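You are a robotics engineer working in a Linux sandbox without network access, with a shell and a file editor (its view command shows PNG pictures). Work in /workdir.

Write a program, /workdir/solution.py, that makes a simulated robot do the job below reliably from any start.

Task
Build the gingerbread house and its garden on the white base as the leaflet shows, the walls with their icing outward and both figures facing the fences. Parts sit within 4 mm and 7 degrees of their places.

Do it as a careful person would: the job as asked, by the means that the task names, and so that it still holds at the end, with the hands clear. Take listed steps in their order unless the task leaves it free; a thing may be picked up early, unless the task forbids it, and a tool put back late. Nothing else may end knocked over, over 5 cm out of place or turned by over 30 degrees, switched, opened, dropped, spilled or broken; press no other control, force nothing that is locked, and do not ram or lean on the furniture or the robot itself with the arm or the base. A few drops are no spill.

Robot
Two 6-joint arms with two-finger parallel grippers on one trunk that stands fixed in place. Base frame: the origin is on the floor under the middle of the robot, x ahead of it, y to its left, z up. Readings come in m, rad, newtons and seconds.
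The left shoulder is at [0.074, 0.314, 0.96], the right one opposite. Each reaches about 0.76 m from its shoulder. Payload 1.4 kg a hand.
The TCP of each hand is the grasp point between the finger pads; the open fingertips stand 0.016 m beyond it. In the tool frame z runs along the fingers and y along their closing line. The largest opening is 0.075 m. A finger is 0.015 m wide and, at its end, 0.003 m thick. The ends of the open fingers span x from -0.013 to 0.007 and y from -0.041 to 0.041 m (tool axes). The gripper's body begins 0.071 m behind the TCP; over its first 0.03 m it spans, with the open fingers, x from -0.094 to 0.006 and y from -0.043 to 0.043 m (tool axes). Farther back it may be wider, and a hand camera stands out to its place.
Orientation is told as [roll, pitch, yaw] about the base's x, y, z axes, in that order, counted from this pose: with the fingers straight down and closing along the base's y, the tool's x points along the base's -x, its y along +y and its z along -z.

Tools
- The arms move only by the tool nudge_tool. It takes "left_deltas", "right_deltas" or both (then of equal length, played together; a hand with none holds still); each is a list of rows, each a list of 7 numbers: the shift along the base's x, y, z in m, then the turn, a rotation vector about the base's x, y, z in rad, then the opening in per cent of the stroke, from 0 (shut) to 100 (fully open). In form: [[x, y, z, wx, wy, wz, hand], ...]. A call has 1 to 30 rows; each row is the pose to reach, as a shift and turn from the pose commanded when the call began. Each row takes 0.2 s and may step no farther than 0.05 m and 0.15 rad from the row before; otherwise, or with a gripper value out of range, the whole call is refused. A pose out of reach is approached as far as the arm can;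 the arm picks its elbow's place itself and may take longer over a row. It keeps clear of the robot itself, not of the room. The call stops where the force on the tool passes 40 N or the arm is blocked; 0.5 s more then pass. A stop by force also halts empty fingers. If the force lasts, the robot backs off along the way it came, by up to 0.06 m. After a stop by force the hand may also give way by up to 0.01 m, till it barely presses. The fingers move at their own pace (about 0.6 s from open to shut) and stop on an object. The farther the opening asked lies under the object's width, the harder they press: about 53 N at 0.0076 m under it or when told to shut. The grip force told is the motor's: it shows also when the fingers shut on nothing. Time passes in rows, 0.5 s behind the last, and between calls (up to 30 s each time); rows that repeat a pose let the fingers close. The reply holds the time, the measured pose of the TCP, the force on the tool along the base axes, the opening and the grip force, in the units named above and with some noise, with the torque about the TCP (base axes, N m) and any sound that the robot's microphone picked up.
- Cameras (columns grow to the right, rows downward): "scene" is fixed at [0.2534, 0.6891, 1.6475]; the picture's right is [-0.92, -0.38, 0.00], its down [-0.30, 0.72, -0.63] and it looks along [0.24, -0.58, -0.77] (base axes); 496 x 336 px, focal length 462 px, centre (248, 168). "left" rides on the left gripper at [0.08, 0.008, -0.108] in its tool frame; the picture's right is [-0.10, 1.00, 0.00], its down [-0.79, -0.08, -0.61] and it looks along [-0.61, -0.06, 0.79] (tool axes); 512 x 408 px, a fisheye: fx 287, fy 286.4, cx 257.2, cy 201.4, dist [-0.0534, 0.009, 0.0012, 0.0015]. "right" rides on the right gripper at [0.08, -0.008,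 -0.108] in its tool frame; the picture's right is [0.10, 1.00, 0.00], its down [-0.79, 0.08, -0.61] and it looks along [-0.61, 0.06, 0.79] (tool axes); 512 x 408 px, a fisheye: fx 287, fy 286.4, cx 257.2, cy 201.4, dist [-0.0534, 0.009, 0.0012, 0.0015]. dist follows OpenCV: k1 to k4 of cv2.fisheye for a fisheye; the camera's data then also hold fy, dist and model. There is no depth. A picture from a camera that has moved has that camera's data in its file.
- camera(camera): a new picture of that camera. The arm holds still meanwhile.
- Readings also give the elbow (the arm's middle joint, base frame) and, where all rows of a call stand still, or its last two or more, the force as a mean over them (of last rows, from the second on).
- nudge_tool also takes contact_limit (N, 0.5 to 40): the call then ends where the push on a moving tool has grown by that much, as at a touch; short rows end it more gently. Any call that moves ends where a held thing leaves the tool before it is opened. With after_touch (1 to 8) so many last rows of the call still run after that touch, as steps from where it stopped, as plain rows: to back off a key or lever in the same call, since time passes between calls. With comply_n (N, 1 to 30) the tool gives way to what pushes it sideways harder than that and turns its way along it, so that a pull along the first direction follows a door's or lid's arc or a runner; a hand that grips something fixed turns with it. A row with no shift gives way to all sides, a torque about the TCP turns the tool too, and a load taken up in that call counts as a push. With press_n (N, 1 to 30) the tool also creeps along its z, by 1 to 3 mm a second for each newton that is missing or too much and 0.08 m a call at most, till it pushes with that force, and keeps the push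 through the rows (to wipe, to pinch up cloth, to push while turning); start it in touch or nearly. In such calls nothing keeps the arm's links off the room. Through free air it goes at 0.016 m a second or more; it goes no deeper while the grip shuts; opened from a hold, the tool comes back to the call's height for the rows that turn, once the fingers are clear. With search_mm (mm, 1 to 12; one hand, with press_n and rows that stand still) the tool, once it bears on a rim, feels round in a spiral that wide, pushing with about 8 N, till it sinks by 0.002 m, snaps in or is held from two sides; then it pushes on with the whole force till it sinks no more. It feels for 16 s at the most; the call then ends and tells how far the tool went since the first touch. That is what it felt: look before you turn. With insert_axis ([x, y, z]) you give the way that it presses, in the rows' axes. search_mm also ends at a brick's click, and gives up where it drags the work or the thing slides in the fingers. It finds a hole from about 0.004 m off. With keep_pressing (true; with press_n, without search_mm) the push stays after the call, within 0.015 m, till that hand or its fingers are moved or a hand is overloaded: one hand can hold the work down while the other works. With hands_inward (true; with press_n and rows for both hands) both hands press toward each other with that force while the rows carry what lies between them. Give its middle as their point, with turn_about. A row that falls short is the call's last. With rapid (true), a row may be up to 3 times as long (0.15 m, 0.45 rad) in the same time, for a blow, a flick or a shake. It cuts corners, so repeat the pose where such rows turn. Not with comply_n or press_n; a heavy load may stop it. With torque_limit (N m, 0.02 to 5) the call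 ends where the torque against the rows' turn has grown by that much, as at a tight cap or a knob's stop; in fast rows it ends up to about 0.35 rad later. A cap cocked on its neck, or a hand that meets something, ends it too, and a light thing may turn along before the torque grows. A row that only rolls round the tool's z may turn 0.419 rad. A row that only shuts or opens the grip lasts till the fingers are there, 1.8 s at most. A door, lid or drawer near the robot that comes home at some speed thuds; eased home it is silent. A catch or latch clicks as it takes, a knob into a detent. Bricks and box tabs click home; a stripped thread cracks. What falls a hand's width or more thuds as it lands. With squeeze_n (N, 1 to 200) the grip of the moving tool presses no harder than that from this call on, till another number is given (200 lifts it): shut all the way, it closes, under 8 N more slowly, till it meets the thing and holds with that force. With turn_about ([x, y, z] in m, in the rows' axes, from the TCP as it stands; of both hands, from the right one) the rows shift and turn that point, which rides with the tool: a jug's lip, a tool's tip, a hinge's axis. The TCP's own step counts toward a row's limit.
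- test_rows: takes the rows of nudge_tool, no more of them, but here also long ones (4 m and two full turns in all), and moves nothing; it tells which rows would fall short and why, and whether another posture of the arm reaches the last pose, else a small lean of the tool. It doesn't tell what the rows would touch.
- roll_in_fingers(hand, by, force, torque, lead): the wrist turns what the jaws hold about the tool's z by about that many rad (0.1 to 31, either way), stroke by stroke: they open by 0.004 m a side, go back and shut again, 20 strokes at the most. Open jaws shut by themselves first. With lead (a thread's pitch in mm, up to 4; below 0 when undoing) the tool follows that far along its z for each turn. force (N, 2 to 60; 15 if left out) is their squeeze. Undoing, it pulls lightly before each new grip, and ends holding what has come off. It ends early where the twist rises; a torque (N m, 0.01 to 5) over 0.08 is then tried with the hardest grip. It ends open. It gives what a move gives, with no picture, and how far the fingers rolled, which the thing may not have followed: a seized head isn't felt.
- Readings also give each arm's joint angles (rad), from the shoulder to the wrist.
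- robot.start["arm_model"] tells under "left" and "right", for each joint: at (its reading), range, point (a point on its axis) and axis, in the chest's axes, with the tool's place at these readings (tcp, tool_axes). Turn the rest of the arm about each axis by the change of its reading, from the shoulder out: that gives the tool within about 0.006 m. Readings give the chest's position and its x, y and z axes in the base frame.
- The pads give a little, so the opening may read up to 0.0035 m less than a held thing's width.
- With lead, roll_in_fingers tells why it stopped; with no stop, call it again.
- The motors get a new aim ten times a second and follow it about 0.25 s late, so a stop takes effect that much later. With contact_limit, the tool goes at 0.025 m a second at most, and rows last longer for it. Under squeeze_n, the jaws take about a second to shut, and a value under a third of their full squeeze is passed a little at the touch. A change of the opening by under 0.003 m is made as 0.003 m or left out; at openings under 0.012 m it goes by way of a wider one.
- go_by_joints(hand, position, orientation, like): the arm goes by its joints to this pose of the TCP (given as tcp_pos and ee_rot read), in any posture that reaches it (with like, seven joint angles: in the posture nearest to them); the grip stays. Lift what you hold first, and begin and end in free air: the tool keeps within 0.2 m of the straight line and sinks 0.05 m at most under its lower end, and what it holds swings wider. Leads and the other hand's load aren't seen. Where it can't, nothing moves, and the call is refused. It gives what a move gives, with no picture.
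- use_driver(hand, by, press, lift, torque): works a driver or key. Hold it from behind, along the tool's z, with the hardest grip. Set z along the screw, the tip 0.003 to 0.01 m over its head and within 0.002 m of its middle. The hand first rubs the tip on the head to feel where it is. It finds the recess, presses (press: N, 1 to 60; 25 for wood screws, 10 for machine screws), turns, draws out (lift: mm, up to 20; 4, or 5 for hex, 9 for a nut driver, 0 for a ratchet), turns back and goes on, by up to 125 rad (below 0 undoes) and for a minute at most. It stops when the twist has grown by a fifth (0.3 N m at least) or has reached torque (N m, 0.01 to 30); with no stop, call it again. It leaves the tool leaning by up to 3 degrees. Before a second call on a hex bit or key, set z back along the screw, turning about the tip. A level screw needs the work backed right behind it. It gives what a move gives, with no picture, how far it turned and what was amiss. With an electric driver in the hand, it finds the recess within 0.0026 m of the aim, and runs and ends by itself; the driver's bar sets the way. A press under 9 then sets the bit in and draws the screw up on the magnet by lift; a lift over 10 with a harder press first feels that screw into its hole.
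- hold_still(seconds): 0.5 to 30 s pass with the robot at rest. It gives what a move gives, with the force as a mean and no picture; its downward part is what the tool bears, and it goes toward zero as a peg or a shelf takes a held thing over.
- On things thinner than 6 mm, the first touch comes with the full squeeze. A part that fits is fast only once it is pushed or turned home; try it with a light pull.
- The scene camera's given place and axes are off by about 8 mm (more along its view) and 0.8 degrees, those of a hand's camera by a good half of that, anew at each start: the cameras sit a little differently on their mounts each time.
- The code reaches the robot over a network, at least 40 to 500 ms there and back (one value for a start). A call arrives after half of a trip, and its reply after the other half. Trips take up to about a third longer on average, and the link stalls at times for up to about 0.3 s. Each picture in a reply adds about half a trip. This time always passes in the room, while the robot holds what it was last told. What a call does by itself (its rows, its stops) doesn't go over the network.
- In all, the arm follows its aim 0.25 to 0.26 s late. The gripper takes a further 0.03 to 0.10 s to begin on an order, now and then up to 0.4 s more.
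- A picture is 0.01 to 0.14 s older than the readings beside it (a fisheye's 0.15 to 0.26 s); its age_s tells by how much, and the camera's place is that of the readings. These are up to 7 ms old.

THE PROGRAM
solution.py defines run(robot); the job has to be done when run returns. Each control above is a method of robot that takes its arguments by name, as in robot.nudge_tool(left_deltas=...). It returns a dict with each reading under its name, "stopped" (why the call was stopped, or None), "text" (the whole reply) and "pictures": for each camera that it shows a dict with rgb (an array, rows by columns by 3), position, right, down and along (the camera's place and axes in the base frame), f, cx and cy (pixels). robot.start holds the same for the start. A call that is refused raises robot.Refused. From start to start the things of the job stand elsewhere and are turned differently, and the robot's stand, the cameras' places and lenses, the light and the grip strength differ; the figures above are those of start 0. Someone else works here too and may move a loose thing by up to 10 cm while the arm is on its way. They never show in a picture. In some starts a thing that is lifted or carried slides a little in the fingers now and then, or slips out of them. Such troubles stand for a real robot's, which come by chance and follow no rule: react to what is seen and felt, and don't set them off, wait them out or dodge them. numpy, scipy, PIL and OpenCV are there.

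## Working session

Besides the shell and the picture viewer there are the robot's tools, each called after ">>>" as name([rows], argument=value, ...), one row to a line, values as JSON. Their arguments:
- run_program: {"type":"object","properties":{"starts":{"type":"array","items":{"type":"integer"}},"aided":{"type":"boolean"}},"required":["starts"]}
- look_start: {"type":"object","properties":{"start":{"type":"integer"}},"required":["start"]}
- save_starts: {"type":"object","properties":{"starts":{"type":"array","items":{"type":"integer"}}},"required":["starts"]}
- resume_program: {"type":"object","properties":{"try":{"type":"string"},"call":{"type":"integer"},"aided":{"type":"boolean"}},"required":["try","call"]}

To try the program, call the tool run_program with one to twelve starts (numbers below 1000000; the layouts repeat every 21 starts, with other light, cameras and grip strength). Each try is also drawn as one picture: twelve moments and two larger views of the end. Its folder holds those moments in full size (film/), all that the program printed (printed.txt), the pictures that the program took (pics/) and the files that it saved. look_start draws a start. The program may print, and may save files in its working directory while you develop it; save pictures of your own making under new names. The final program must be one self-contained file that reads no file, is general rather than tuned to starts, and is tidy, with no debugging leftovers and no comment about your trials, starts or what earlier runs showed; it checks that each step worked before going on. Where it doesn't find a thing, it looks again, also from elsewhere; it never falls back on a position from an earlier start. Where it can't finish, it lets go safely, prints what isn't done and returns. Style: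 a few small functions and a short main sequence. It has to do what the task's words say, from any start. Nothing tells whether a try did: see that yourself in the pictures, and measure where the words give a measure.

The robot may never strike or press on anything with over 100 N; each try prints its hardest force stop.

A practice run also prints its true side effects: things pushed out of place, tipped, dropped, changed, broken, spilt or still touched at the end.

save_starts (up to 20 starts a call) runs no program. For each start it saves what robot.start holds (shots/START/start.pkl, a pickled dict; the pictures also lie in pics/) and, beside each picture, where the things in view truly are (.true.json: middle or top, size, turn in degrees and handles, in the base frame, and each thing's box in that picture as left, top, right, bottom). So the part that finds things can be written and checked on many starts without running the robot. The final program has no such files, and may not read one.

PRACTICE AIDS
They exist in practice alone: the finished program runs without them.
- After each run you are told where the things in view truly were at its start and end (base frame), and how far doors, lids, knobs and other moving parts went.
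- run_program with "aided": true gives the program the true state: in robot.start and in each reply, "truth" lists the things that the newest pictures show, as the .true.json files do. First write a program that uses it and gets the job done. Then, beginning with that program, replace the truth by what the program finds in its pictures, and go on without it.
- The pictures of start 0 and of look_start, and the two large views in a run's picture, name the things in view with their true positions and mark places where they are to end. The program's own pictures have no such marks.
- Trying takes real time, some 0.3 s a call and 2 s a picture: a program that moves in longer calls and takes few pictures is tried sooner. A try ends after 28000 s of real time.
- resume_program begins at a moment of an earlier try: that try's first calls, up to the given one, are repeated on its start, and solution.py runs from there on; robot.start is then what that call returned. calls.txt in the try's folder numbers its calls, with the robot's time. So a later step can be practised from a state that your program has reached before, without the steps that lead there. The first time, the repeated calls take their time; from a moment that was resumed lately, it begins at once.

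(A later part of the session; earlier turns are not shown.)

```bash
cd /workdir && cat src/p3_vision.py src/p4_arm.py
```

```text
# ---------------------------------------------------------------- pictures, and fitting shapes to them

FINE = 2
PIVOT = np.array([0.5, 0, 0.85])
TONE = np.array([[1 / 3, 1 / 3, 1 / 3], [.8, -.8, 0], [.4, .4, -.8]], np.float32)


class View:
    """A picture with its lens and its pose (x right, y down, z ahead)."""

    def __init__(self, picture):
        self.pose = pose(picture['position'], Rotation.from_matrix(np.c_[picture['right'], picture['down'], picture['along']]).as_rotvec())
        self.focal = np.array([picture['f'], picture.get('fy', picture['f'])])
        self.centre = np.array([picture['cx'], picture['cy']])
        self.dist = picture.get('dist')
        self.rgb = np.asarray(picture['rgb'], np.float32) / 180
        self.size = np.array(self.rgb.shape[1::-1])
        self.masks, self.grid = [], None

    def bent(self, angle):
        return np.tan(np.minimum(angle, 1.5)) if self.dist is None else angle * np.polyval([*self.dist[::-1], 1], angle ** 2)

    def pixels(self, points):
        """Where points, given in the camera's own frame, show in the picture."""
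        off = np.hypot(points[..., :1], points[..., 1:2]) + 1e-12
        return points[..., :2] / off * self.bent(np.arctan2(off, points[..., 2:])) * self.focal + self.centre

    def project(self, points):
        return self.pixels(apply(inv(self.pose), points))

    def sight(self, pixels):
        """Unit rays through pixels, in the camera's own frame."""
        flat = (np.asarray(pixels) - self.centre) / self.focal
        angles = np.linspace(0, 1.5, 3000)
        angle = np.interp(np.linalg.norm(flat, axis=-1, keepdims=True), self.bent(angles), angles)
        return np.concatenate([unit(flat) * np.sin(angle), np.cos(angle)], -1)

    def rays(self):
        if self.grid is None:
            self.grid = self.sight(np.dstack(np.meshgrid(*[(np.arange(n * FINE) + 0.5) / FINE - 0.5 for n in self.size]))).astype(np.float32)
        return self.grid


def render(view, bodies):
    """The colour, the distance and the number of the body (-1 for none) at each sub-pixel."""
    rays = view.rays()
    depth, shown = np.full(rays.shape[:2], 3, np.float32), np.zeros(rays.shape[:2], np.int32)
    colours, owners = [np.multiply(WOOD, 0.9)], [-1]
    for number, body in enumerate(bodies):
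        local = inv(view.pose) @ body.pose
        points = apply(local, body.points)
        dots = np.clip((view.pixels(points) + 0.5) * FINE - 0.5, -9000, 9000)
        end = 0
        for face in body.faces:
            start, ends = end, end + np.cumsum([len(loop) for loop in face.loops])
            end = ends[-1]
            normal = (local[:3, :3] @ face.normal).astype(np.float32)
            offset = float(normal @ points[start])
            x0, y0 = np.maximum(dots[start:end].min(0), 0).astype(int)
            x1, y1 = np.minimum(dots[start:end].max(0) + 2, view.size * FINE).astype(int)
            if offset > -1e-5 or x1 <= x0 or y1 <= y0 or points[start:end, 2].max() < 0:
                continue
            mask = np.zeros((y1 - y0, x1 - x0), np.uint8)
            for a, b in zip([start, *ends], ends):
                cv2.fillPoly(mask, [np.round((dots[a:b] - (x0, y0)) * 16).astype(np.int32)], int(a == start), shift=4)
            distance = offset / np.minimum(rays[y0:y1, x0:x1] @ normal, -1e-6)
            distance = np.minimum(distance, np.linalg.norm(points[start:end], axis=1).max())
            nearer = (mask > 0) & (distance < depth[y0:y1, x0:x1])
            np.copyto(depth[y0:y1, x0:x1], distance, where=nearer)
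            np.copyto(shown[y0:y1, x0:x1], len(colours), where=nearer)
            colours.append(face.colour * (0.8 + 0.2 * body.pose[2, :3] @ face.normal))
            owners.append(number)
    return np.array(colours, np.float32)[shown], depth, np.array(owners, np.int16)[shown]


def sample(image, pixels):
    pixels = pixels.astype(np.float32)
    return cv2.remap(image, pixels[..., 0], pixels[..., 1], cv2.INTER_LINEAR, borderMode=cv2.BORDER_REPLICATE)


class Edges:
    """Points on the edges that the bodies should show in a view, and how well the picture matches at each shift across them."""
    STEP, HALF, CELL = 0.5, 6, 4

    def __init__(self, view, bodies, masks, reach):
        colour, depth, owner = render(view, bodies + masks)
        drawn = cv2.GaussianBlur(cv2.resize(colour, tuple(view.size), interpolation=cv2.INTER_AREA) @ TONE.T, (0, 0), 0.8)
        hidden = cv2.dilate((owner[::FINE, ::FINE] >= len(bodies)).astype(np.uint8), np.ones((13, 13))) > 0
        pixels, across = self.strongest(drawn, hidden)
        sides = np.clip(np.round((pixels[:, None] + across[:, None] * [[1.5], [-1.5]] + 0.5) * FINE - 0.5), 0, view.size * FINE - 1).astype(int)
        x, y = sides[np.arange(len(sides)), depth[sides[..., 1], sides[..., 0]].argmin(1)].T
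        keep = (owner[y, x] >= 0) & (owner[y, x] < len(bodies))
        pixels, across, x, y = pixels[keep], across[keep], x[keep], y[keep]
        self.view, self.owner, self.pixels, self.across = view, owner[y, x], pixels, across
        self.points = apply(view.pose, view.rays()[y, x] * depth[y, x, None])
        moved = view.project(self.points + 1e-4 * np.eye(3)[:, None]) - view.project(self.points)
        self.slope = (moved * across).sum(-1).T / 1e-4
        self.score = self.match(drawn, cv2.GaussianBlur(view.rgb @ TONE.T, (0, 0), 0.5), round(reach / self.STEP)) if len(x) else np.zeros((0, 3))

    def strongest(self, drawn, hidden):
        """The strongest straight edge in each cell of the drawing, and the direction across it."""
        gx, gy = cv2.Sobel(drawn, -1, 1, 0), cv2.Sobel(drawn, -1, 0, 1)
        xx, xy, yy = (gx * gx).sum(-1), (gx * gy).sum(-1), (gy * gy).sum(-1)
        power = np.where((np.hypot(xx - yy, 2 * xy) > 0.85 * (xx + yy)) & ~hidden, xx + yy, 0)
        power = cv2.copyMakeBorder(power[4:-4, 4:-4], 4, 4, 4, 4, cv2.BORDER_CONSTANT)
        ridge = np.where(power >= 0.7 * cv2.dilate(xx + yy, np.ones((3, 3))), power, 0)
        rows, columns = np.array(ridge.shape) // self.CELL
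        cells = ridge[:rows * self.CELL, :columns * self.CELL].reshape(rows, self.CELL, columns, self.CELL).swapaxes(1, 2).reshape(rows, columns, -1)
        row, column = np.nonzero(cells.max(-1) > 0.12)
        down, right = np.divmod(cells.argmax(-1)[row, column], self.CELL)
        x, y = column * self.CELL + right, row * self.CELL + down
        angle = 0.5 * np.arctan2(2 * xy[y, x], (xx - yy)[y, x])
        return np.c_[x, y], np.c_[np.cos(angle), np.sin(angle)]

    def match(self, drawn, seen, steps):
        def slopes(image, half):
            line = self.pixels[:, None] + self.across[:, None] * (np.arange(-half, half + 1) * self.STEP)[:, None]
            return np.diff(sample(image, line), axis=1)

        wanted, found = slopes(drawn, self.HALF), slopes(seen, self.HALF + steps)
        found = np.lib.stride_tricks.sliding_window_view(found, 2 * self.HALF, 1)
        power = (wanted ** 2).sum((1, 2))[:, None]
        return np.einsum('nkc,ntck->nt', wanted, found) / np.sqrt(power * (np.einsum('ntck,ntck->nt', found, found) + 0.1 * power))


def twist(motion):
    """The rigid motion (shift, turn) about the pivot."""
    return pose(PIVOT + motion[..., :3], motion[..., 3:]) @ pose(-PIVOT)


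def motion_of(t):
    return np.concatenate([at(t, PIVOT) - PIVOT, rotvec(t)], -1)


def loose(things, frame, shifts, turns):
    """A freedom: the things may move together by about so many mm along and degrees about the frame's axes."""
    sizes = np.r_[np.broadcast_to(shifts, 3) * MM, np.broadcast_to(turns, 3) * DEG]
    steps = np.diag(sizes)[sizes > 0] * 1e-3
    return dict.fromkeys(things, motion_of(frame @ pose(steps[:, :3], steps[:, 3:]) @ inv(frame)).T * 1e3)


def search(rates, score, now, spread):
    """Roughly the unknowns that bring most edges onto a match, by sampling ever more narrowly."""
    luck, middle = np.random.default_rng(0), score.shape[1] // 2
    some = luck.permutation(len(score))[:500]
    rates, reward = rates[some] / Edges.STEP, np.maximum(score[some], 0) ** 3
    mean, cover = now, np.eye(len(now)) * spread ** 2
    for blur in middle * np.geomspace(0.12, 1.2 / middle, 12):
        soft = np.pad(gaussian_filter1d(reward, blur, 1), ((0, 0), (1, 1)), constant_values=reward.mean())
        trials = np.vstack([mean, luck.multivariate_normal(mean, cover, 600, method='cholesky')])
        shifts = np.clip((trials - now) @ rates.T + middle + 1.5, 0, soft.shape[1] - 1).astype(int)
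        merit = soft[np.arange(len(some)), shifts].sum(1) - 0.1 * (trials ** 2).sum(1)
        best = trials[np.argsort(-merit)[:40]]
        cover = 0.25 * cover + 0.75 * (best - mean).T @ (best - mean) / len(best)
        mean = best[:15].mean(0)
    return mean


def settle(rates, score, now, guess):
    """Least squares on the nearest matches; gives the unknowns, their covariance and which edges agree."""
    shifts, rows = (np.arange(score.shape[1]) - score.shape[1] // 2) * Edges.STEP, np.arange(len(score))
    for width in (3, 2, 1.5, 1, 1, 0.8):
        expected = rates @ (guess - now)
        k = np.clip((score - 0.15 * ((shifts - expected[:, None]) / width) ** 2).argmax(1), 1, len(shifts) - 2)
        for _ in range(2):
            k = np.clip(k + np.argmax([score[rows, k + d] for d in (-1, 0, 1)], 0) - 1, 1, len(shifts) - 2)
        before, peak, after = (score[rows, k + d] for d in (-1, 0, 1))
        found = shifts[k] + Edges.STEP * np.clip((after - before) / np.maximum(4 * peak - 2 * before - 2 * after, 1e-6), -1, 1)
        weight = np.clip((peak - 0.4) / 0.4, 0, 1) / (1 + ((found - expected) / width) ** 2) ** 2 / 1.5 ** 2
        cover = np.linalg.inv(np.eye(len(now)) + rates.T * weight @ rates)
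        guess = cover @ (rates.T * weight @ (found + rates @ now))
    return guess, cover, (peak > 0.55) & (abs(found - rates @ (guess - now)) < 1.3)


def fit(views, bodies, masks, freedoms, reaches=(14, 4)):
    """Moves views and bodies till the drawing matches the pictures; masks only hide things.

    A freedom maps things to their motions, one column for each unknown of unit spread.
    Gives each freedom's unknowns with their covariance, and for each body how many edge points agree, of how many.
    """
    ends = np.cumsum([0] + [next(iter(freedom.values())).shape[1] for freedom in freedoms])
    basis = collections.defaultdict(lambda: np.zeros((6, ends[-1])))
    for freedom, a, b in zip(freedoms, ends, ends[1:]):
        for thing, motions in freedom.items():
            basis[thing][:, a:b] = motions
    now = np.zeros(ends[-1])
    for reach in reaches:
        edges = [e for e in (Edges(view, bodies, masks + view.masks, reach) for view in views) if len(e.owner)]
        if not edges:
            raise Trouble('nothing of the kit is in view')
        rates = np.vstack([np.einsum('ni,nik->nk', np.c_[e.slope, np.cross(e.points - PIVOT, e.slope)],
                                     np.array([basis[body] for body in bodies])[e.owner] - basis[e.view]) for e in edges])
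        score, owner = np.vstack([e.score for e in edges]), np.concatenate([e.owner for e in edges])
        guess = search(rates, score, now, reach / reaches[0]) if reach > 5 else now
        guess, cover, agree = settle(rates, score, now, guess)
        for thing, motions in basis.items():
            thing.pose = twist(motions @ (guess - now)) @ thing.pose
        now = guess
    return ([(now[a:b], cover[a:b, a:b]) for a, b in zip(ends, ends[1:])],
            {body: np.array([agree[owner == i].sum(), (owner == i).sum()]) for i, body in enumerate(bodies)})


# ---------------------------------------------------------------- finding things by their colours

def overhead(view, middle, cells, cell):
    """A blank view straight down from the same place, which shows a square of 2 x cells pixels round the middle."""
    offset = (view.pose[:3, 3] - middle) / cell
    return View(dict(position=view.pose[:3, 3], right=X, down=-Y, along=-Z, f=offset[2], cx=cells + offset[0], cy=cells - offset[1],
                     rgb=np.zeros((2 * cells + 1, 2 * cells + 1, 3))))


def tones(rgb):
    """Colours as brightness and two hues, such that shade counts little."""
    total = rgb.sum(-1, keepdims=True) + 0.06
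    return np.concatenate([0.14 * np.log(total), rgb @ TONE[1:].T / total], -1)


class Chart:
    """A view redrawn from above, and how badly the known things explain each of its pixels."""

    def __init__(self, view, known, middle, cells, cell):
        self.view, flat = view, overhead(view, middle, cells, cell)
        pixels = view.project(apply(flat.pose, flat.sight(np.dstack(np.meshgrid(*map(np.arange, flat.size))))))
        hidden = cv2.dilate((render(view, view.masks)[2][::FINE, ::FINE] >= 0).astype(np.float32), np.ones((13, 13)))
        hidden[np.linalg.norm(np.dstack(np.meshgrid(*map(np.arange, view.size))) - view.centre, axis=-1) > 290] = 1
        hidden[[0, -1]] = hidden[:, [0, -1]] = 1
        self.clear, seen = sample(hidden, pixels) < 0.1, sample(view.rgb, pixels)
        drawn, _, owner = (layer[::FINE, ::FINE] for layer in render(flat, known))
        usable = self.clear & (owner >= 0)
        gain = np.median(seen[usable] / drawn[usable], 0) if usable.sum() > 300 else 1
        self.tones = tones(seen / gain)
        self.unexplained = self.misfit(drawn)

    def misfit(self, colour):
        return (1 - np.exp(-((self.tones - tones(colour)) ** 2).sum(-1) / 0.13 ** 2)) * self.clear


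def scan(charts, faces, rests, middle, cell):
    """For each way to rest, the place in the charts that a thing explains best, with the area gained in m^2; the best come first."""
    cells, found = int(np.linalg.norm(outline_points(faces), axis=1).max() * 1.3 / cell), []
    palette = np.unique([face.colour for face in faces], axis=0)
    gains = [[(chart.unexplained - chart.misfit(colour * 0.95)).astype(np.float32) for colour in palette] for chart in charts]
    flats = [overhead(chart.view, rests[0][:3, 3] * (1, 1, 0) + middle * Z, cells, cell) for chart in charts]
    for rest in rests:
        total = 0
        for flat, gain in zip(flats, gains):
            drawn, _, owner = (layer[::FINE, ::FINE] for layer in render(flat, [Body('', faces, rest)]))
            kind = np.where(owner < 0, -1, np.linalg.norm(tones(drawn)[..., None, :] - tones(palette), axis=-1).argmin(-1))
            total = total + sum(cv2.filter2D(layer, -1, (kind == k).astype(np.float32), borderType=cv2.BORDER_CONSTANT) for k, layer in enumerate(gain))
        row, column = np.array(np.unravel_index(total.argmax(), total.shape)) - len(total) // 2
        found.append((total.max() * cell ** 2, pose((middle - rests[0][:3, 3]) * (1, 1, 0) + (column * cell, -row * cell, 0)) @ rest))
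    return sorted(found, key=lambda item: -item[0])


# ---------------------------------------------------------------- an arm: its calibration, its hand and its motion

STROKE = 75 * MM
FINGER_SKINS, HAND_SKIN = [skin(faces) for faces in FINGERS], skin(PALM + CAMERA, 11 * MM)


class Arm:
    """Poses are true ones in the base frame; joint angles are as the motors read them."""
    FRICTION = np.array([4, 18, 13, 5, 6, 5]) * 1e-3
    DOUBT = np.array([16, 16, 8, 15, 15, 25] + [10, 15, 20, 40, 20, 20] + [5, 5] + [4, 4, 5, 7, 7, 7]) * 1e-3

    def __init__(self, robot, name):
        self.robot, self.name, self.side = robot, name, 1 if name == 'left' else -1
        self.errors, self.doubt, self.slop = np.zeros(len(self.DOUBT)), np.diag(self.DOUBT), pose()
        self.note(robot.start)
        self.sent, self.aim, self.grip = forward(self.q, self.side), self.q, self.opening
        self.mount = inv(self.sent) @ View(robot.start['pictures'][name]).pose
        self.part, self.hold = None, None

    def note(self, reply):
        turn = Rotation.from_euler('xyz', reply[self.name + '_ee_rot']).as_rotvec()
        self.q = inverse(pose(reply[self.name + '_tcp_pos'], turn) @ FINGERS_DOWN, self.side)[0]
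        self.opening, self.reply = reply[self.name + '_opening'], reply

    # The errors are: the arm's footing (6), joint offsets (6), sag of shoulder and wrist (2), the camera's seat (6).
    # The slop is what they left unexplained at the last look.

    @staticmethod
    def offsets(q, errors):
        sag = errors[..., 12:14] * np.sin(np.stack([q[..., 1], q[..., 1:4].sum(-1)], -1))
        return errors[..., 6:12] + sag @ np.eye(6)[[1, 3]]

    def tool_at(self, q, errors=None):
        errors = self.errors if errors is None else errors
        return self.slop @ twist(errors[..., :6]) @ forward(q + self.offsets(q, errors), self.side)

    def camera_at(self, q, errors=None):
        errors = self.errors if errors is None else errors
        return self.tool_at(q, errors) @ self.mount @ pose(errors[..., 14:17], errors[..., 17:])

    @property
    def tool(self):
        return self.tool_at(self.q)

    def joints(self, tools):
        """Joint angles for tool pose(s), and the leeway in m (a radian of joint travel counts as 0.15 m)."""
        q, spare = inverse(inv(self.slop @ twist(self.errors[:6])) @ tools, self.side)
        q = q - self.offsets(q, self.errors)
        travel = np.minimum(np.delete(q - JOINT_MIN, 2, -1).min(-1), (JOINT_MAX - q).min(-1))
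        return q, np.minimum(spare - 4 * MM, 0.15 * (travel - 0.03))

    def hand(self):
        return [Body('hand', PALM, self.tool)] + [Body('hand', faces, self.tool @ pose(Y * side * self.opening / 2))
                                                  for faces, side in zip(FINGERS, (1, -1))]

    def view(self):
        view = View(self.robot.camera(camera=self.name)['pictures'][self.name])
        self.q, self.slop = inverse(view.pose @ inv(self.mount), self.side)[0], pose()
        view.pose, view.masks = self.camera_at(self.q), self.hand()
        return view

    def freedom(self, view, riders):
        """How the doubt about the errors would move the view and what rides with the hand."""
        tried = self.errors + self.doubt.T * 1e-3
        moves = [motion_of(place(self.q, tried) @ inv(place(self.q))).T * 1e3 for place in (self.camera_at, self.tool_at)]
        return {view: moves[0], **dict.fromkeys(riders, moves[1])}

    def learn(self, view, unknowns, cover):
        self.errors = self.errors + self.doubt @ unknowns
        self.slop = view.pose @ inv(self.camera_at(self.q))
        self.doubt = np.linalg.cholesky(self.doubt @ cover @ self.doubt.T + np.diag(self.DOUBT * 0.004) ** 2)

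    def spheres(self, q):
        """Centres of 4 cm spheres that cover the forearm and the wrist."""
        _, elbow, first, wrist = links(q + self.offsets(q, self.errors), self.side)
        motor = unit(np.cross(np.cross(Z, wrist - shoulder(self.side)), first - wrist))
        centres = [elbow + (first - elbow) * share for share in (0.2, 0.4, 0.6, 0.8, 1)] + [(first + wrist) / 2, wrist, wrist + 0.06 * motor]
        return apply(twist(self.errors[:6]), np.stack(centres, -2))

    def between(self, a, b, pace):
        distance, angle = gap(forward(a, self.side), forward(b, self.side))
        count = int(max(distance / 0.04, angle / 0.13, abs(b - a).max() / 0.15) / pace) + 1
        return list(np.linspace(a, b, count + 1)[1:])

    def send(self, aims, opening=None, **options):
        """Gives the motors these aims in turn. Losing touch with a thing matters only when it is carried."""
        aims = np.clip(aims, JOINT_MIN - [0, 0, 0.15, 0, 0, 0], JOINT_MAX)
        aims = np.array([step for a, b in zip([self.aim, *aims], aims) for step in self.between(a, b, 1)])
        self.grip = self.grip if opening is None else np.clip(opening, 0, STROKE)
        tools = forward(aims[:30], self.side)
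        rows = np.c_[tools[:, :3, 3] - self.sent[:3, 3], rotvec(tools @ inv(self.sent)), np.full(len(tools), min(100, 100 * self.grip / STROKE))]
        reply = self.robot.nudge_tool(**{self.name + '_deltas': rows.tolist()}, **options)
        self.note(reply)
        self.sent, self.aim, rest = tools[-1], aims[:30][-1], aims[30:]
        if reply['stopped'] or 'out of reach' in reply['text']:
            self.sent, self.aim = forward(self.q, self.side), self.q
            if self.part or 'left the tool' not in (reply['stopped'] or ''):
                raise Trouble(f'the {self.name} arm was stopped: {reply["stopped"] or "out of reach"}')
            rest = aims[abs(aims - self.q).max(1).argmin():]
        if len(rest):
            self.send(rest, **options)

    def follow(self, path, pace=0.7, rest=True, **options):
        """Goes through joint angles, aiming ahead of each joint by its friction; at rest the aim is taken back."""
        lead, aims = np.clip(self.aim - self.q, -self.FRICTION, self.FRICTION), []
        for a, b, speed in zip([self.q, *path], path, np.broadcast_to(pace, len(path))):
            lead = np.where(abs(b - a) > 0.002, np.sign(b - a) * self.FRICTION, lead)
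            aims += [step + lead for step in self.between(a, b, speed)]
        self.send(aims + [aims[-1], aims[-1], path[-1]] * rest, **options)

    def jaws(self, opening, **options):
        self.send([self.aim], opening, **options)
```

```bash
cd /workdir && cat src/p5_room.py src/p6_scene.py src/p7_plan.py src/p8_skills.py
```

```text
# ---------------------------------------------------------------- free room

SHELF = block(box(0, 0, 350, 900), 600, 885, GREY) + block(box(-50, 0, 300, 160), 885, 1500, GREY)
SURROUNDS = block(box(200, 0, 900, 900), -40, -12, WOOD) + block(np.array([(195, 270), (255, -200), (500, -200), (500, 270)]), -12, 400, WHITE)
LOWER_HALF = unit(np.array([p for p in itertools.product((-1, 0, 1), (-1, 0, 1), (-1, 0)) if any(p)], float)) * 0.042


class Room:
    """How high the things stand, over a grid of the base frame; also spread sideways by some margins."""
    CELL, CORNER, SIZE = 2 * MM, np.array([-0.2, -0.8]), (650, 800)
    MARGINS = np.array([0, 2, 4, 6, 10, 16, 24]) * MM

    def __init__(self, bodies):
        heights = np.zeros(self.SIZE, np.float32)
        for body, face in ((body, face) for body in bodies for face in body.faces):
            normal = body.pose[:3, :3] @ face.normal
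            if normal[2] > 0.05:
                loop = apply(body.pose, face.loops[0])
                mask = np.zeros(self.SIZE, np.uint8)
                cv2.fillPoly(mask, [np.round((loop[:, 1::-1] - self.CORNER[::-1]) / self.CELL * 16).astype(np.int32)], 1, shift=4)
                i, j = np.nonzero(mask)
                z = (normal @ loop[0] - (np.c_[i, j] * self.CELL + self.CORNER) @ normal[:2]) / normal[2]
                heights[i, j] = np.maximum(heights[i, j], np.minimum(z, loop[:, 2].max()))
        self.layers = np.stack([cv2.dilate(heights, cv2.getStructuringElement(cv2.MORPH_ELLIPSE, (2 * round(margin / self.CELL) + 1,) * 2))
                                for margin in self.MARGINS], -1)

    def clearance(self, points):
        """The least distance from each set of points to the things, up to the largest margin; negative inside them."""
        i, j = np.moveaxis(np.clip((points[..., :2] - self.CORNER) / self.CELL + 0.5, 0, np.subtract(self.SIZE, 1)).astype(np.int32), -1, 0)
        above = (points[..., 2:].astype(np.float32) - self.layers[i, j]).min(-2)
        return np.where(above[..., 0] < 0, above[..., 0], np.minimum(above, self.MARGINS).max(-1))


def arm_points(arm, q, opening, load=()):
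    """Points on the hand, the wrist and the load (given in the tool's frame) at joint angles q."""
    tool = arm.tool_at(q)
    apart = tool[..., None, :3, 1] * np.asarray(opening)[..., None, None] / 2
    wrist = (arm.spheres(q)[..., None, :] + LOWER_HALF).reshape(*q.shape[:-1], -1, 3)
    return np.concatenate([apply(tool, np.vstack([HAND_SKIN, np.reshape(load, (-1, 3))])), wrist,
                           apply(tool, FINGER_SKINS[0]) + apart, apply(tool, FINGER_SKINS[1]) - apart], -2)


def raised(arm, q, height):
    """Joint angles that hold the tool higher and a little nearer, turned about as before."""
    tool = arm.tool_at(q)
    inward = unit((shoulder(arm.side) - tool[:3, 3]) * (1, 1, 0))
    return np.clip(arm.joints(pose(height * (Z + 0.3 * inward)) @ tool)[0], JOINT_MIN + 0.04, JOINT_MAX - 0.04) if height else q


def route(arm, room, goal, load=()):
    """The lowest way by the joints to the goal that keeps clear of the things; nearer to them only at its ends."""
    ends = room.clearance(arm_points(arm, np.array([arm.q, goal]), arm.opening, load))
    best, heights = (-np.inf, None), (0, 0.03, 0.07, 0.12)
    for first, last, middle in sorted(itertools.product(heights, heights, (0, 0.06, 0.14)), key=sum):
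        a, b = raised(arm, arm.q, first), raised(arm, goal, last)
        path = [a, raised(arm, (a + b) / 2, middle), b, goal]
        steps = np.array([q for p, r in zip([arm.q, *path], path) for q in arm.between(p, r, 0.35)])
        gone = np.cumsum(np.linalg.norm(np.diff(arm.tool_at(np.vstack([arm.q, steps]))[:, :3, 3], axis=0), axis=1))
        wanted = np.minimum(15 * MM, np.minimum(ends[0] + 0.15 * gone, ends[1] + 0.15 * (gone[-1] - gone)) - 2.5 * MM)
        spare = (room.clearance(arm_points(arm, steps, arm.opening, load)) - wanted).min()
        if spare >= 0:
            return path
        best = max(best, (spare, path), key=lambda item: item[0])
    if best[0] < -6 * MM:
        raise Trouble(f'the {arm.name} arm has no free way')
    return best[1]


# ---------------------------------------------------------------- what is known of the kit, and looking at it

BOARD_HEIGHT = 0.752


class Seat:
    """A place for a part: a pose on a support, the depth and width of its slot, and the poses by which the part comes there."""

    def __init__(self, support, place, depth=0, width=0, way=()):
        self.support, self.place, self.depth, self.width = support, place, depth * MM, width * MM
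        self.way = list(way) or [pose(Z * (self.depth + 28 * MM))]

    @property
    def pose(self):
        return self.support.pose @ self.place


def spot(x, y, z=0, yaw=0):
    return pose(np.array([x, y, z]) * MM, Z * yaw * DEG)


class Scene:
    def __init__(self, robot):
        self.arms = [Arm(robot, 'left'), Arm(robot, 'right')]
        kit = pose((0.54, 0, BOARD_HEIGHT))
        self.board, self.base = Body('board', BOARD, kit), Body('base', BASE, kit)
        self.parts = [Body(kind, SHAPES[kind], kit @ spot(x, y)) for kind, x, y in RACKED]
        for part, (kind, x, y) in zip(self.parts, RACKED):
            part.seat = Seat(self.board, spot(x, y), 16 if kind == 'stick' else RACK_TOP, 10)
        self.busy = self.arms[0]

    def on(self, support):
        return [support] + [part for part in self.parts if part.seat and part.seat.support is support]

    def room(self, *but):
        things = [self.board, self.base, Body('', SURROUNDS, self.board.pose), Body('', SHELF, pose())]
        return Room(things + [part for part in self.parts if part.seat and part not in but])

    def travel(self, arm, goal):
        """Takes an arm through free air to joint angles, after parking the other one."""
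        if arm is not self.busy:
            self.park(self.busy)
            self.busy = arm
        load = apply(arm.hold, skin(arm.part.faces)) if arm.part else ()
        arm.follow(route(arm, self.room(), goal, load))

    def park(self, arm):
        self.travel(arm, inverse(pose((0.24, 0.5 * arm.side, 0.99)) @ FINGERS_DOWN, arm.side)[0])

    def look(self, arm, reaches=(14, 4)):
        """Takes a picture and places it by the board and the base; the arm's calibration learns from that."""
        view = arm.view()
        if arm.part:
            arm.part.pose = arm.tool @ arm.hold
        riders = view.masks + [arm.part] * bool(arm.part)
        freedoms = [arm.freedom(view, riders), loose([view] + riders, view.pose, 0.7, 0.15),
                    loose(self.on(self.base), self.base.pose, (1.5, 1.5, 0), (0, 0, 0.4))]
        found, view.agree = fit([view], [self.board, self.base], self.parts, freedoms, reaches)
        arm.learn(view, *found[0])
        return view

    def refine(self, views, part, freedom, reaches=(10, 4)):
        """Fits a part to placed views; gives the share of its edges that agree."""
        good, total = fit(views, [self.board, self.base] + self.parts, [], [freedom], reaches)[1][part]
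        return good / (total + 10)

    def find_kit(self):
        """Finds the board in the pictures of both hands, and starts their calibration."""
        for x, y, pitch in ((0.3, 0.19, 0), (0.42, 0.19, -20), (0.3, 0.33, -10), (0.36, 0.16, 10)):
            views = []
            for arm in self.arms:
                arm.follow([inverse(pose((x, y * arm.side, 0.99), Y * pitch * DEG) @ FINGERS_DOWN, arm.side)[0]])
                arm.errors, arm.doubt = np.zeros(len(arm.DOUBT)), np.diag(arm.DOUBT)
                views.append(arm.view())
            middle, kit = np.array([0.54, 0, BOARD_HEIGHT + 8 * MM]), self.on(self.board) + [self.base]
            charts = [Chart(view, [], middle, 110, 5 * MM) for view in views]
            place = scan(charts, BOARD + BASE, [pose((0.54, 0, BOARD_HEIGHT), Z * yaw * DEG) for yaw in range(-16, 17, 4)], middle, 5 * MM)[0][1]
            for body in kit:
                body.pose = place @ body.seat.place if body.seat else place
            for arm, view, doubt in zip(self.arms, views, (1, 0)):
                freedoms = [arm.freedom(view, view.masks), loose([view] + view.masks, view.pose, 1.5, 0.3),
                            loose(kit, place, np.array([15, 15, 0]) * doubt + 0.01, np.array([0, 0, 2]) * doubt)]
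                found, agree = fit([view], [self.board, self.base] + self.parts, [], freedoms, (44, 22, 10, 4))
                arm.learn(view, *found[0])
                view.agree = agree
            if all(view.agree[self.base][0] > 0.6 * view.agree[self.base][1] + 20 for view in views):
                return
        raise Trouble('the kit was not found')

    def vantages(self, arm, target, distance):
        """Joint angles from which the arm's camera has the target in clear view, well above the things."""
        luck = np.random.default_rng(len(self.parts) + int(arm.reply['clock']))
        tools = pose(turn=luck.uniform(-0.7, 0.7, (900, 3)) * (1, 1, 0)) @ spin(Z, luck.uniform(-2.2, 2.2, 900)) @ FINGERS_DOWN
        cameras = tools @ arm.mount
        rays = unit(cameras[:, :3, 2] - 0.25 * cameras[:, :3, 1])
        tools[:, :3, 3] = target - distance * rays - cameras[:, :3, 3]
        q, leeway = arm.joints(tools)
        q = q[(leeway > 8 * MM) & (rays[:, 2] < -0.6) & (tools[:, 2, 3] > BOARD_HEIGHT + 0.09)][:120]
        return q[self.room().clearance(arm_points(arm, q, STROKE)) > 20 * MM] if len(q) else q

    def calibrate(self, arm):
        """Looks at the kit from the postures that teach most about the arm's errors."""
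        for x, y in ((-40, 60), (-20, 130), (0, 20), (-60, 100)):
            q = self.vantages(arm, at(self.board.pose, np.array([x, y * arm.side, 20]) * MM), 0.25)
            if len(q):
                tried = arm.errors + arm.doubt.T[:, None] * 1e-3
                moves = inv(arm.camera_at(q)) @ arm.camera_at(q, tried)
                unsure = np.sqrt(((moves[..., :3, 3] * 3) ** 2).sum((0, 2)) + ((moves[..., :3, :3] - np.eye(3)) ** 2).sum((0, 2, 3)) / 2)
                self.travel(arm, q[np.argmax(unsure / (4 + abs(q - arm.q).max(1)))])
                self.look(arm, (30, 10, 4))


# ---------------------------------------------------------------- choosing arm, grip and stops

PAD = 8 * MM
LEANS = np.array([0] + [a * s for a in range(3, 34, 3) for s in (1, -1)]) * DEG
Grips = collections.namedtuple('Grips', 'tools widths costs')
Stance = collections.namedtuple('Stance', 'seat lean cage opening')
Leg = collections.namedtuple('Leg', 'cost arm grip width source target')


def grips(kind, points, widths, most=80):
    """Ways to hold a part: the pads' middle at one of the points, closing at one of the yaws that have a width, tilted to and fro."""
    found, outline = [], outline_points(SHAPES[kind])
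    for (point, cost), (yaw, width), tilt in itertools.product(points, widths.items(), range(-most, most + 1, 10 if len(points) * len(widths) > 4 else 5)):
        tool = spot(*point, yaw) @ spin(X, tilt * DEG) @ FINGERS_DOWN @ spin(Z, np.pi / 2) @ pose(-Z * PAD)
        x, _, z = apply(inv(tool), outline).T
        low = apply(tool, np.vstack([HAND_SKIN, *FINGER_SKINS]))[:, 2].min() < (THICK + 1.5) * MM
        if ((z > -55 * MM) | (x > 15 * MM) & (z > -85 * MM)).all() and not (kind == 'roof' and low):
            found.append((tool, width * MM, cost + 0.6 * (tilt / 60) ** 2 + 0.1 * tool[2, 0]))
    return Grips(*map(np.array, zip(*found)))


BY_FACES = {0: THICK, 180: THICK}
GRIPS = {
    'gable': grips('gable', [((0, 0, 80), 0), ((0, 22, 64), 0.3), ((0, -22, 64), 0.3)], BY_FACES),
    'wall': grips('wall', [((0, 0, 48), 0), ((0, 18, 48), 0.3), ((0, -18, 48), 0.3)], BY_FACES),
    'figure': grips('figure', [((0, 0, 45), 0)], BY_FACES),
    'fence': grips('fence', [((0, 0, 28), 0)], BY_FACES),
    'forked tree': grips('forked tree', [((0, 0, 58), 0), ((0, 0, 36), 0.3)], BY_FACES),
    'pointed tree': grips('pointed tree', [((0, 0, 80), 0)], BY_FACES),
    'stick': grips('stick', [((0, 0, 52), 0)], dict.fromkeys(range(0, 360, 20), 12), 60),
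    'roof': grips('roof', [((0, 0, 18.5), 0)], dict.fromkeys(range(0, 360, 15), 19), 50),
    'chimney': grips('chimney', [((0, 0, 26), 0)], {0: 26, 90: 30, 180: 26, 270: 30}, 70),
}


def sunk(seat, lean):
    """How high above its seat a leaning plate comes to rest in the slot."""
    reach = (seat.width - THICK * MM * np.cos(lean)) / np.tan(max(abs(lean), 1e-3)) - THICK * MM / 2 * np.sin(abs(lean)) + 1 * MM
    return max(0, seat.depth - reach) if lean else 0


def cages(arm, part, seat, tools, lean):
    """For each grip, the least leaning pose within reach whose open fingers stand on both sides of the upright plate, and that opening."""
    found, openings, points = np.zeros_like(tools), np.full(len(tools), np.inf), skin(part.faces)
    for more in np.radians([20, 16, 12, 8, 4, 0]):
        pivots = pose(at(tools, Z * PAD))
        leaning = pivots @ spin(Y, lean + np.sign(lean) * more) @ inv(pivots) @ tools
        x, y, z = np.moveaxis(apply(inv(leaning), points), -1, 0)
        between = (z < 18 * MM) & (x < 10 * MM) & (x > 1.2 * z - 28 * MM)
        low, high = np.where(between, y, 1).min(1), np.where(between, y, -1).max(1)
        leaning = leaning @ pose(np.outer((low + high) / 2, Y))
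        good = (arm.joints(seat.pose @ leaning)[1] > 1 * MM) & (high - low < STROKE - 12 * MM)
        found[good], openings[good] = leaning[good], (high - low)[good] + 10 * MM
    return found, openings


def stances(arm, room, part, seat):
    """For each grip, what it costs to hold the part at this seat, and how it is best done."""
    tools, widths, _ = GRIPS[part.name]
    costs, best = np.full(len(tools), np.inf), [None] * len(tools)
    for lean in LEANS if part.name in OUTLINES and seat.depth else [0]:
        toll = (lean / (9 * DEG)) ** 2 + 0.3 * bool(lean)
        path = seat.pose @ np.array([pose(Z * sunk(seat, lean))] + seat.way)[:, None] @ spin(Y, lean) @ tools
        q, leeway = arm.joints(path)
        k = np.nonzero((leeway.min(0) > 1 * MM) & (costs > toll + 0.2))[0]
        cage, opening = cages(arm, part, seat, tools[k], lean) if lean and len(k) else (tools[k], widths[k] + 18 * MM)
        k, cage, opening = (values[opening < 1] for values in (k, cage, opening))
        if not len(k):
            continue
        free, spare = arm.joints(seat.pose @ np.array([cage, cage @ pose(-Z * 45 * MM)]))
        clear = np.minimum(room.clearance(arm_points(arm, q[:, k], widths[k])).min(0), room.clearance(arm_points(arm, free, opening)).min(0))
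        spare = np.minimum(spare.min(0), leeway.min(0)[k])
        cost = toll + np.interp(clear / MM, (1.9, 2, 4, 6, 10), (1e3, 4, 1.5, 0.5, 0)) + np.interp(spare / MM, (0, 0.1, 4, 12), (1e3, 1, 0.4, 0))
        for i in np.nonzero(cost < np.minimum(costs[k], 100))[0]:
            costs[k[i]], best[k[i]] = cost[i], Stance(seat, lean, cage[i], opening[i])
    return costs, best


def plan(scene, part, goals, stops):
    """The first leg of the cheapest way to bring a part to one of the goals, setting it down at stops to change the grip if that pays."""
    room, known = scene.room(part), {}

    def leg(source, target):
        legs = []
        for arm in scene.arms:
            for seat in (source, target):
                if (arm, seat) not in known:
                    known[arm, seat] = stances(arm, room, part, seat)
            costs = known[arm, source][0] + known[arm, target][0] + GRIPS[part.name].costs
            k = costs.argmin()
            legs.append(Leg(costs[k] + 3, arm, GRIPS[part.name].tools[k], GRIPS[part.name].widths[k], known[arm, source][1][k], known[arm, target][1][k]))
        return min(legs, key=lambda item: item.cost)

    cost, first = min(((item.cost, item) for item in (leg(part.seat, goal) for goal in goals)), key=lambda item: item[0])
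    for stop in stops if cost > 7 else ():
        total = leg(part.seat, stop).cost + min(leg(stop, goal).cost for goal in goals)
        if total < cost:
            cost, first = total, leg(part.seat, stop)
    if cost == np.inf:
        raise Trouble(f'no arm can bring the {part.name} to its place')
    return first


# ---------------------------------------------------------------- picking up and putting down

RUN_UP = 0.02


def line(arm, a, b, step=8 * MM):
    """Joint angles along the straight way between two tool poses."""
    distance, angle = gap(a, b)
    return list(arm.joints(blend(a, b, np.linspace(0, 1, int(max(distance, 0.15 * angle) / step) + 2)[1:]))[0])


def approach(arm, start, end, bias=0):
    """Comes slowly to the end pose with all joints under way, so that their friction is known; gives what they missed by."""
    first, last = arm.joints(np.array([start, end]))[0]
    way = np.where(last >= first, 1, -1)
    first = last - way * np.maximum(abs(last - first), RUN_UP)
    arm.follow([first + bias, last + 0.4 * (first - last) + bias, last + bias], (0.5, 0.15, 0.07))
    return last - arm.q


def sway(part):
    """How a part may have moved where it rests."""
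    return loose([part], part.pose, (1, 1.5, 0.7), (0.4, 4, 0.6))


def check_hold(scene, arm):
    """Looks at the kit and at how the part sits in the hand."""
    view, part = scene.look(arm), arm.part
    share = scene.refine([view], part, loose([part], arm.tool @ pose(Z * PAD), (2, 0.7, 2), (0.6, 2, 0.5)))
    arm.hold = inv(arm.tool) @ part.pose
    return share


def pick(scene, part, leg):
    arm, stance, seat = leg.arm, leg.source, part.seat
    back = pose(-Z * 45 * MM)
    scene.travel(arm, arm.joints(seat.pose @ stance.cage @ back)[0])
    arm.jaws(stance.opening)
    scene.refine([scene.look(arm)], part, sway(part))
    bias = 0
    for _ in range(3):
        cage = part.pose @ stance.cage
        bias += approach(arm, cage @ back, cage, bias)
        if gap(arm.tool @ pose(Z * PAD), cage @ pose(Z * PAD))[0] < 2.5 * MM:
            break
    if stance.lean:
        part.pose = seat.pose @ pose(Z * sunk(seat, stance.lean)) @ spin(Y, stance.lean)
        arm.follow(line(arm, arm.tool, part.pose @ leg.grip), 0.2, opening=leg.width + 8 * MM)
    arm.jaws(0)
    arm.jaws(0)
    if not leg.width - 4.5 * MM < arm.opening < leg.width + 2.5 * MM:
        raise Trouble(f'the {part.name} is not between the fingers')
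    off = inv(leg.grip) @ inv(part.pose) @ arm.tool
    arm.part, arm.hold, part.seat = part, inv(leg.grip @ pose(off[:3, 3] * (1, 0, 1), rotvec(off) * Y)), None
    arm.follow(line(arm, arm.tool, pose(Z * (seat.depth + 22 * MM)) @ arm.tool), 0.25)


def put(scene, part, leg):
    arm, stance, seat = leg.arm, leg.target, leg.target.seat

    def tool(place):
        return seat.pose @ place @ spin(Y, stance.lean) @ inv(arm.hold)

    def foot():
        return inv(seat.pose) @ arm.tool @ arm.hold @ spin(Y, -stance.lean)

    scene.travel(arm, arm.joints(tool(seat.way[0]))[0])
    check_hold(scene, arm)
    hover, rest, bias = pose(Z * (seat.depth + 5 * MM)), sunk(seat, stance.lean), 0
    ends = outline_points(part.faces)
    ends = ends[ends[:, 2] < 1 * MM]
    for attempt in range(8):
        bias += 0.8 * approach(arm, tool(seat.way[-1]), tool(hover), bias)
        note('hover', foot())
        check_hold(scene, arm)
        note('seen', foot())
        miss = abs(apply(foot(), ends) - ends).max(0)
        if miss[0] > 1.0 * MM * (1 + attempt / 5) or miss[1] > 1.5 * MM * (1 + attempt / 5):
            continue
        arm.follow(line(arm, arm.tool, pose(Z * (rest - 3 * MM - foot()[2, 3])) @ arm.tool), 0.08)
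        note('down', foot())
        if foot()[2, 3] < rest + 3 * MM:
            break
    else:
        raise Trouble(f'the {part.name} does not go into its slot')
    check_hold(scene, arm)
    note('seen', foot())
    arm.send([arm.q], stance.opening)
    arm.part, part.seat = None, seat
    if stance.lean:
        arm.follow(line(arm, arm.tool, seat.pose @ stance.cage), 0.12)
    arm.follow(line(arm, arm.tool, arm.tool @ pose(-Z * 45 * MM)), 0.4)
    part.pose = seat.pose
    share = scene.refine([scene.look(arm)], part, loose([part], part.pose, (1, 1.5, 3), (1, 4, 0.6)))
    note('placed %.2f' % share, inv(seat.pose) @ part.pose)
```

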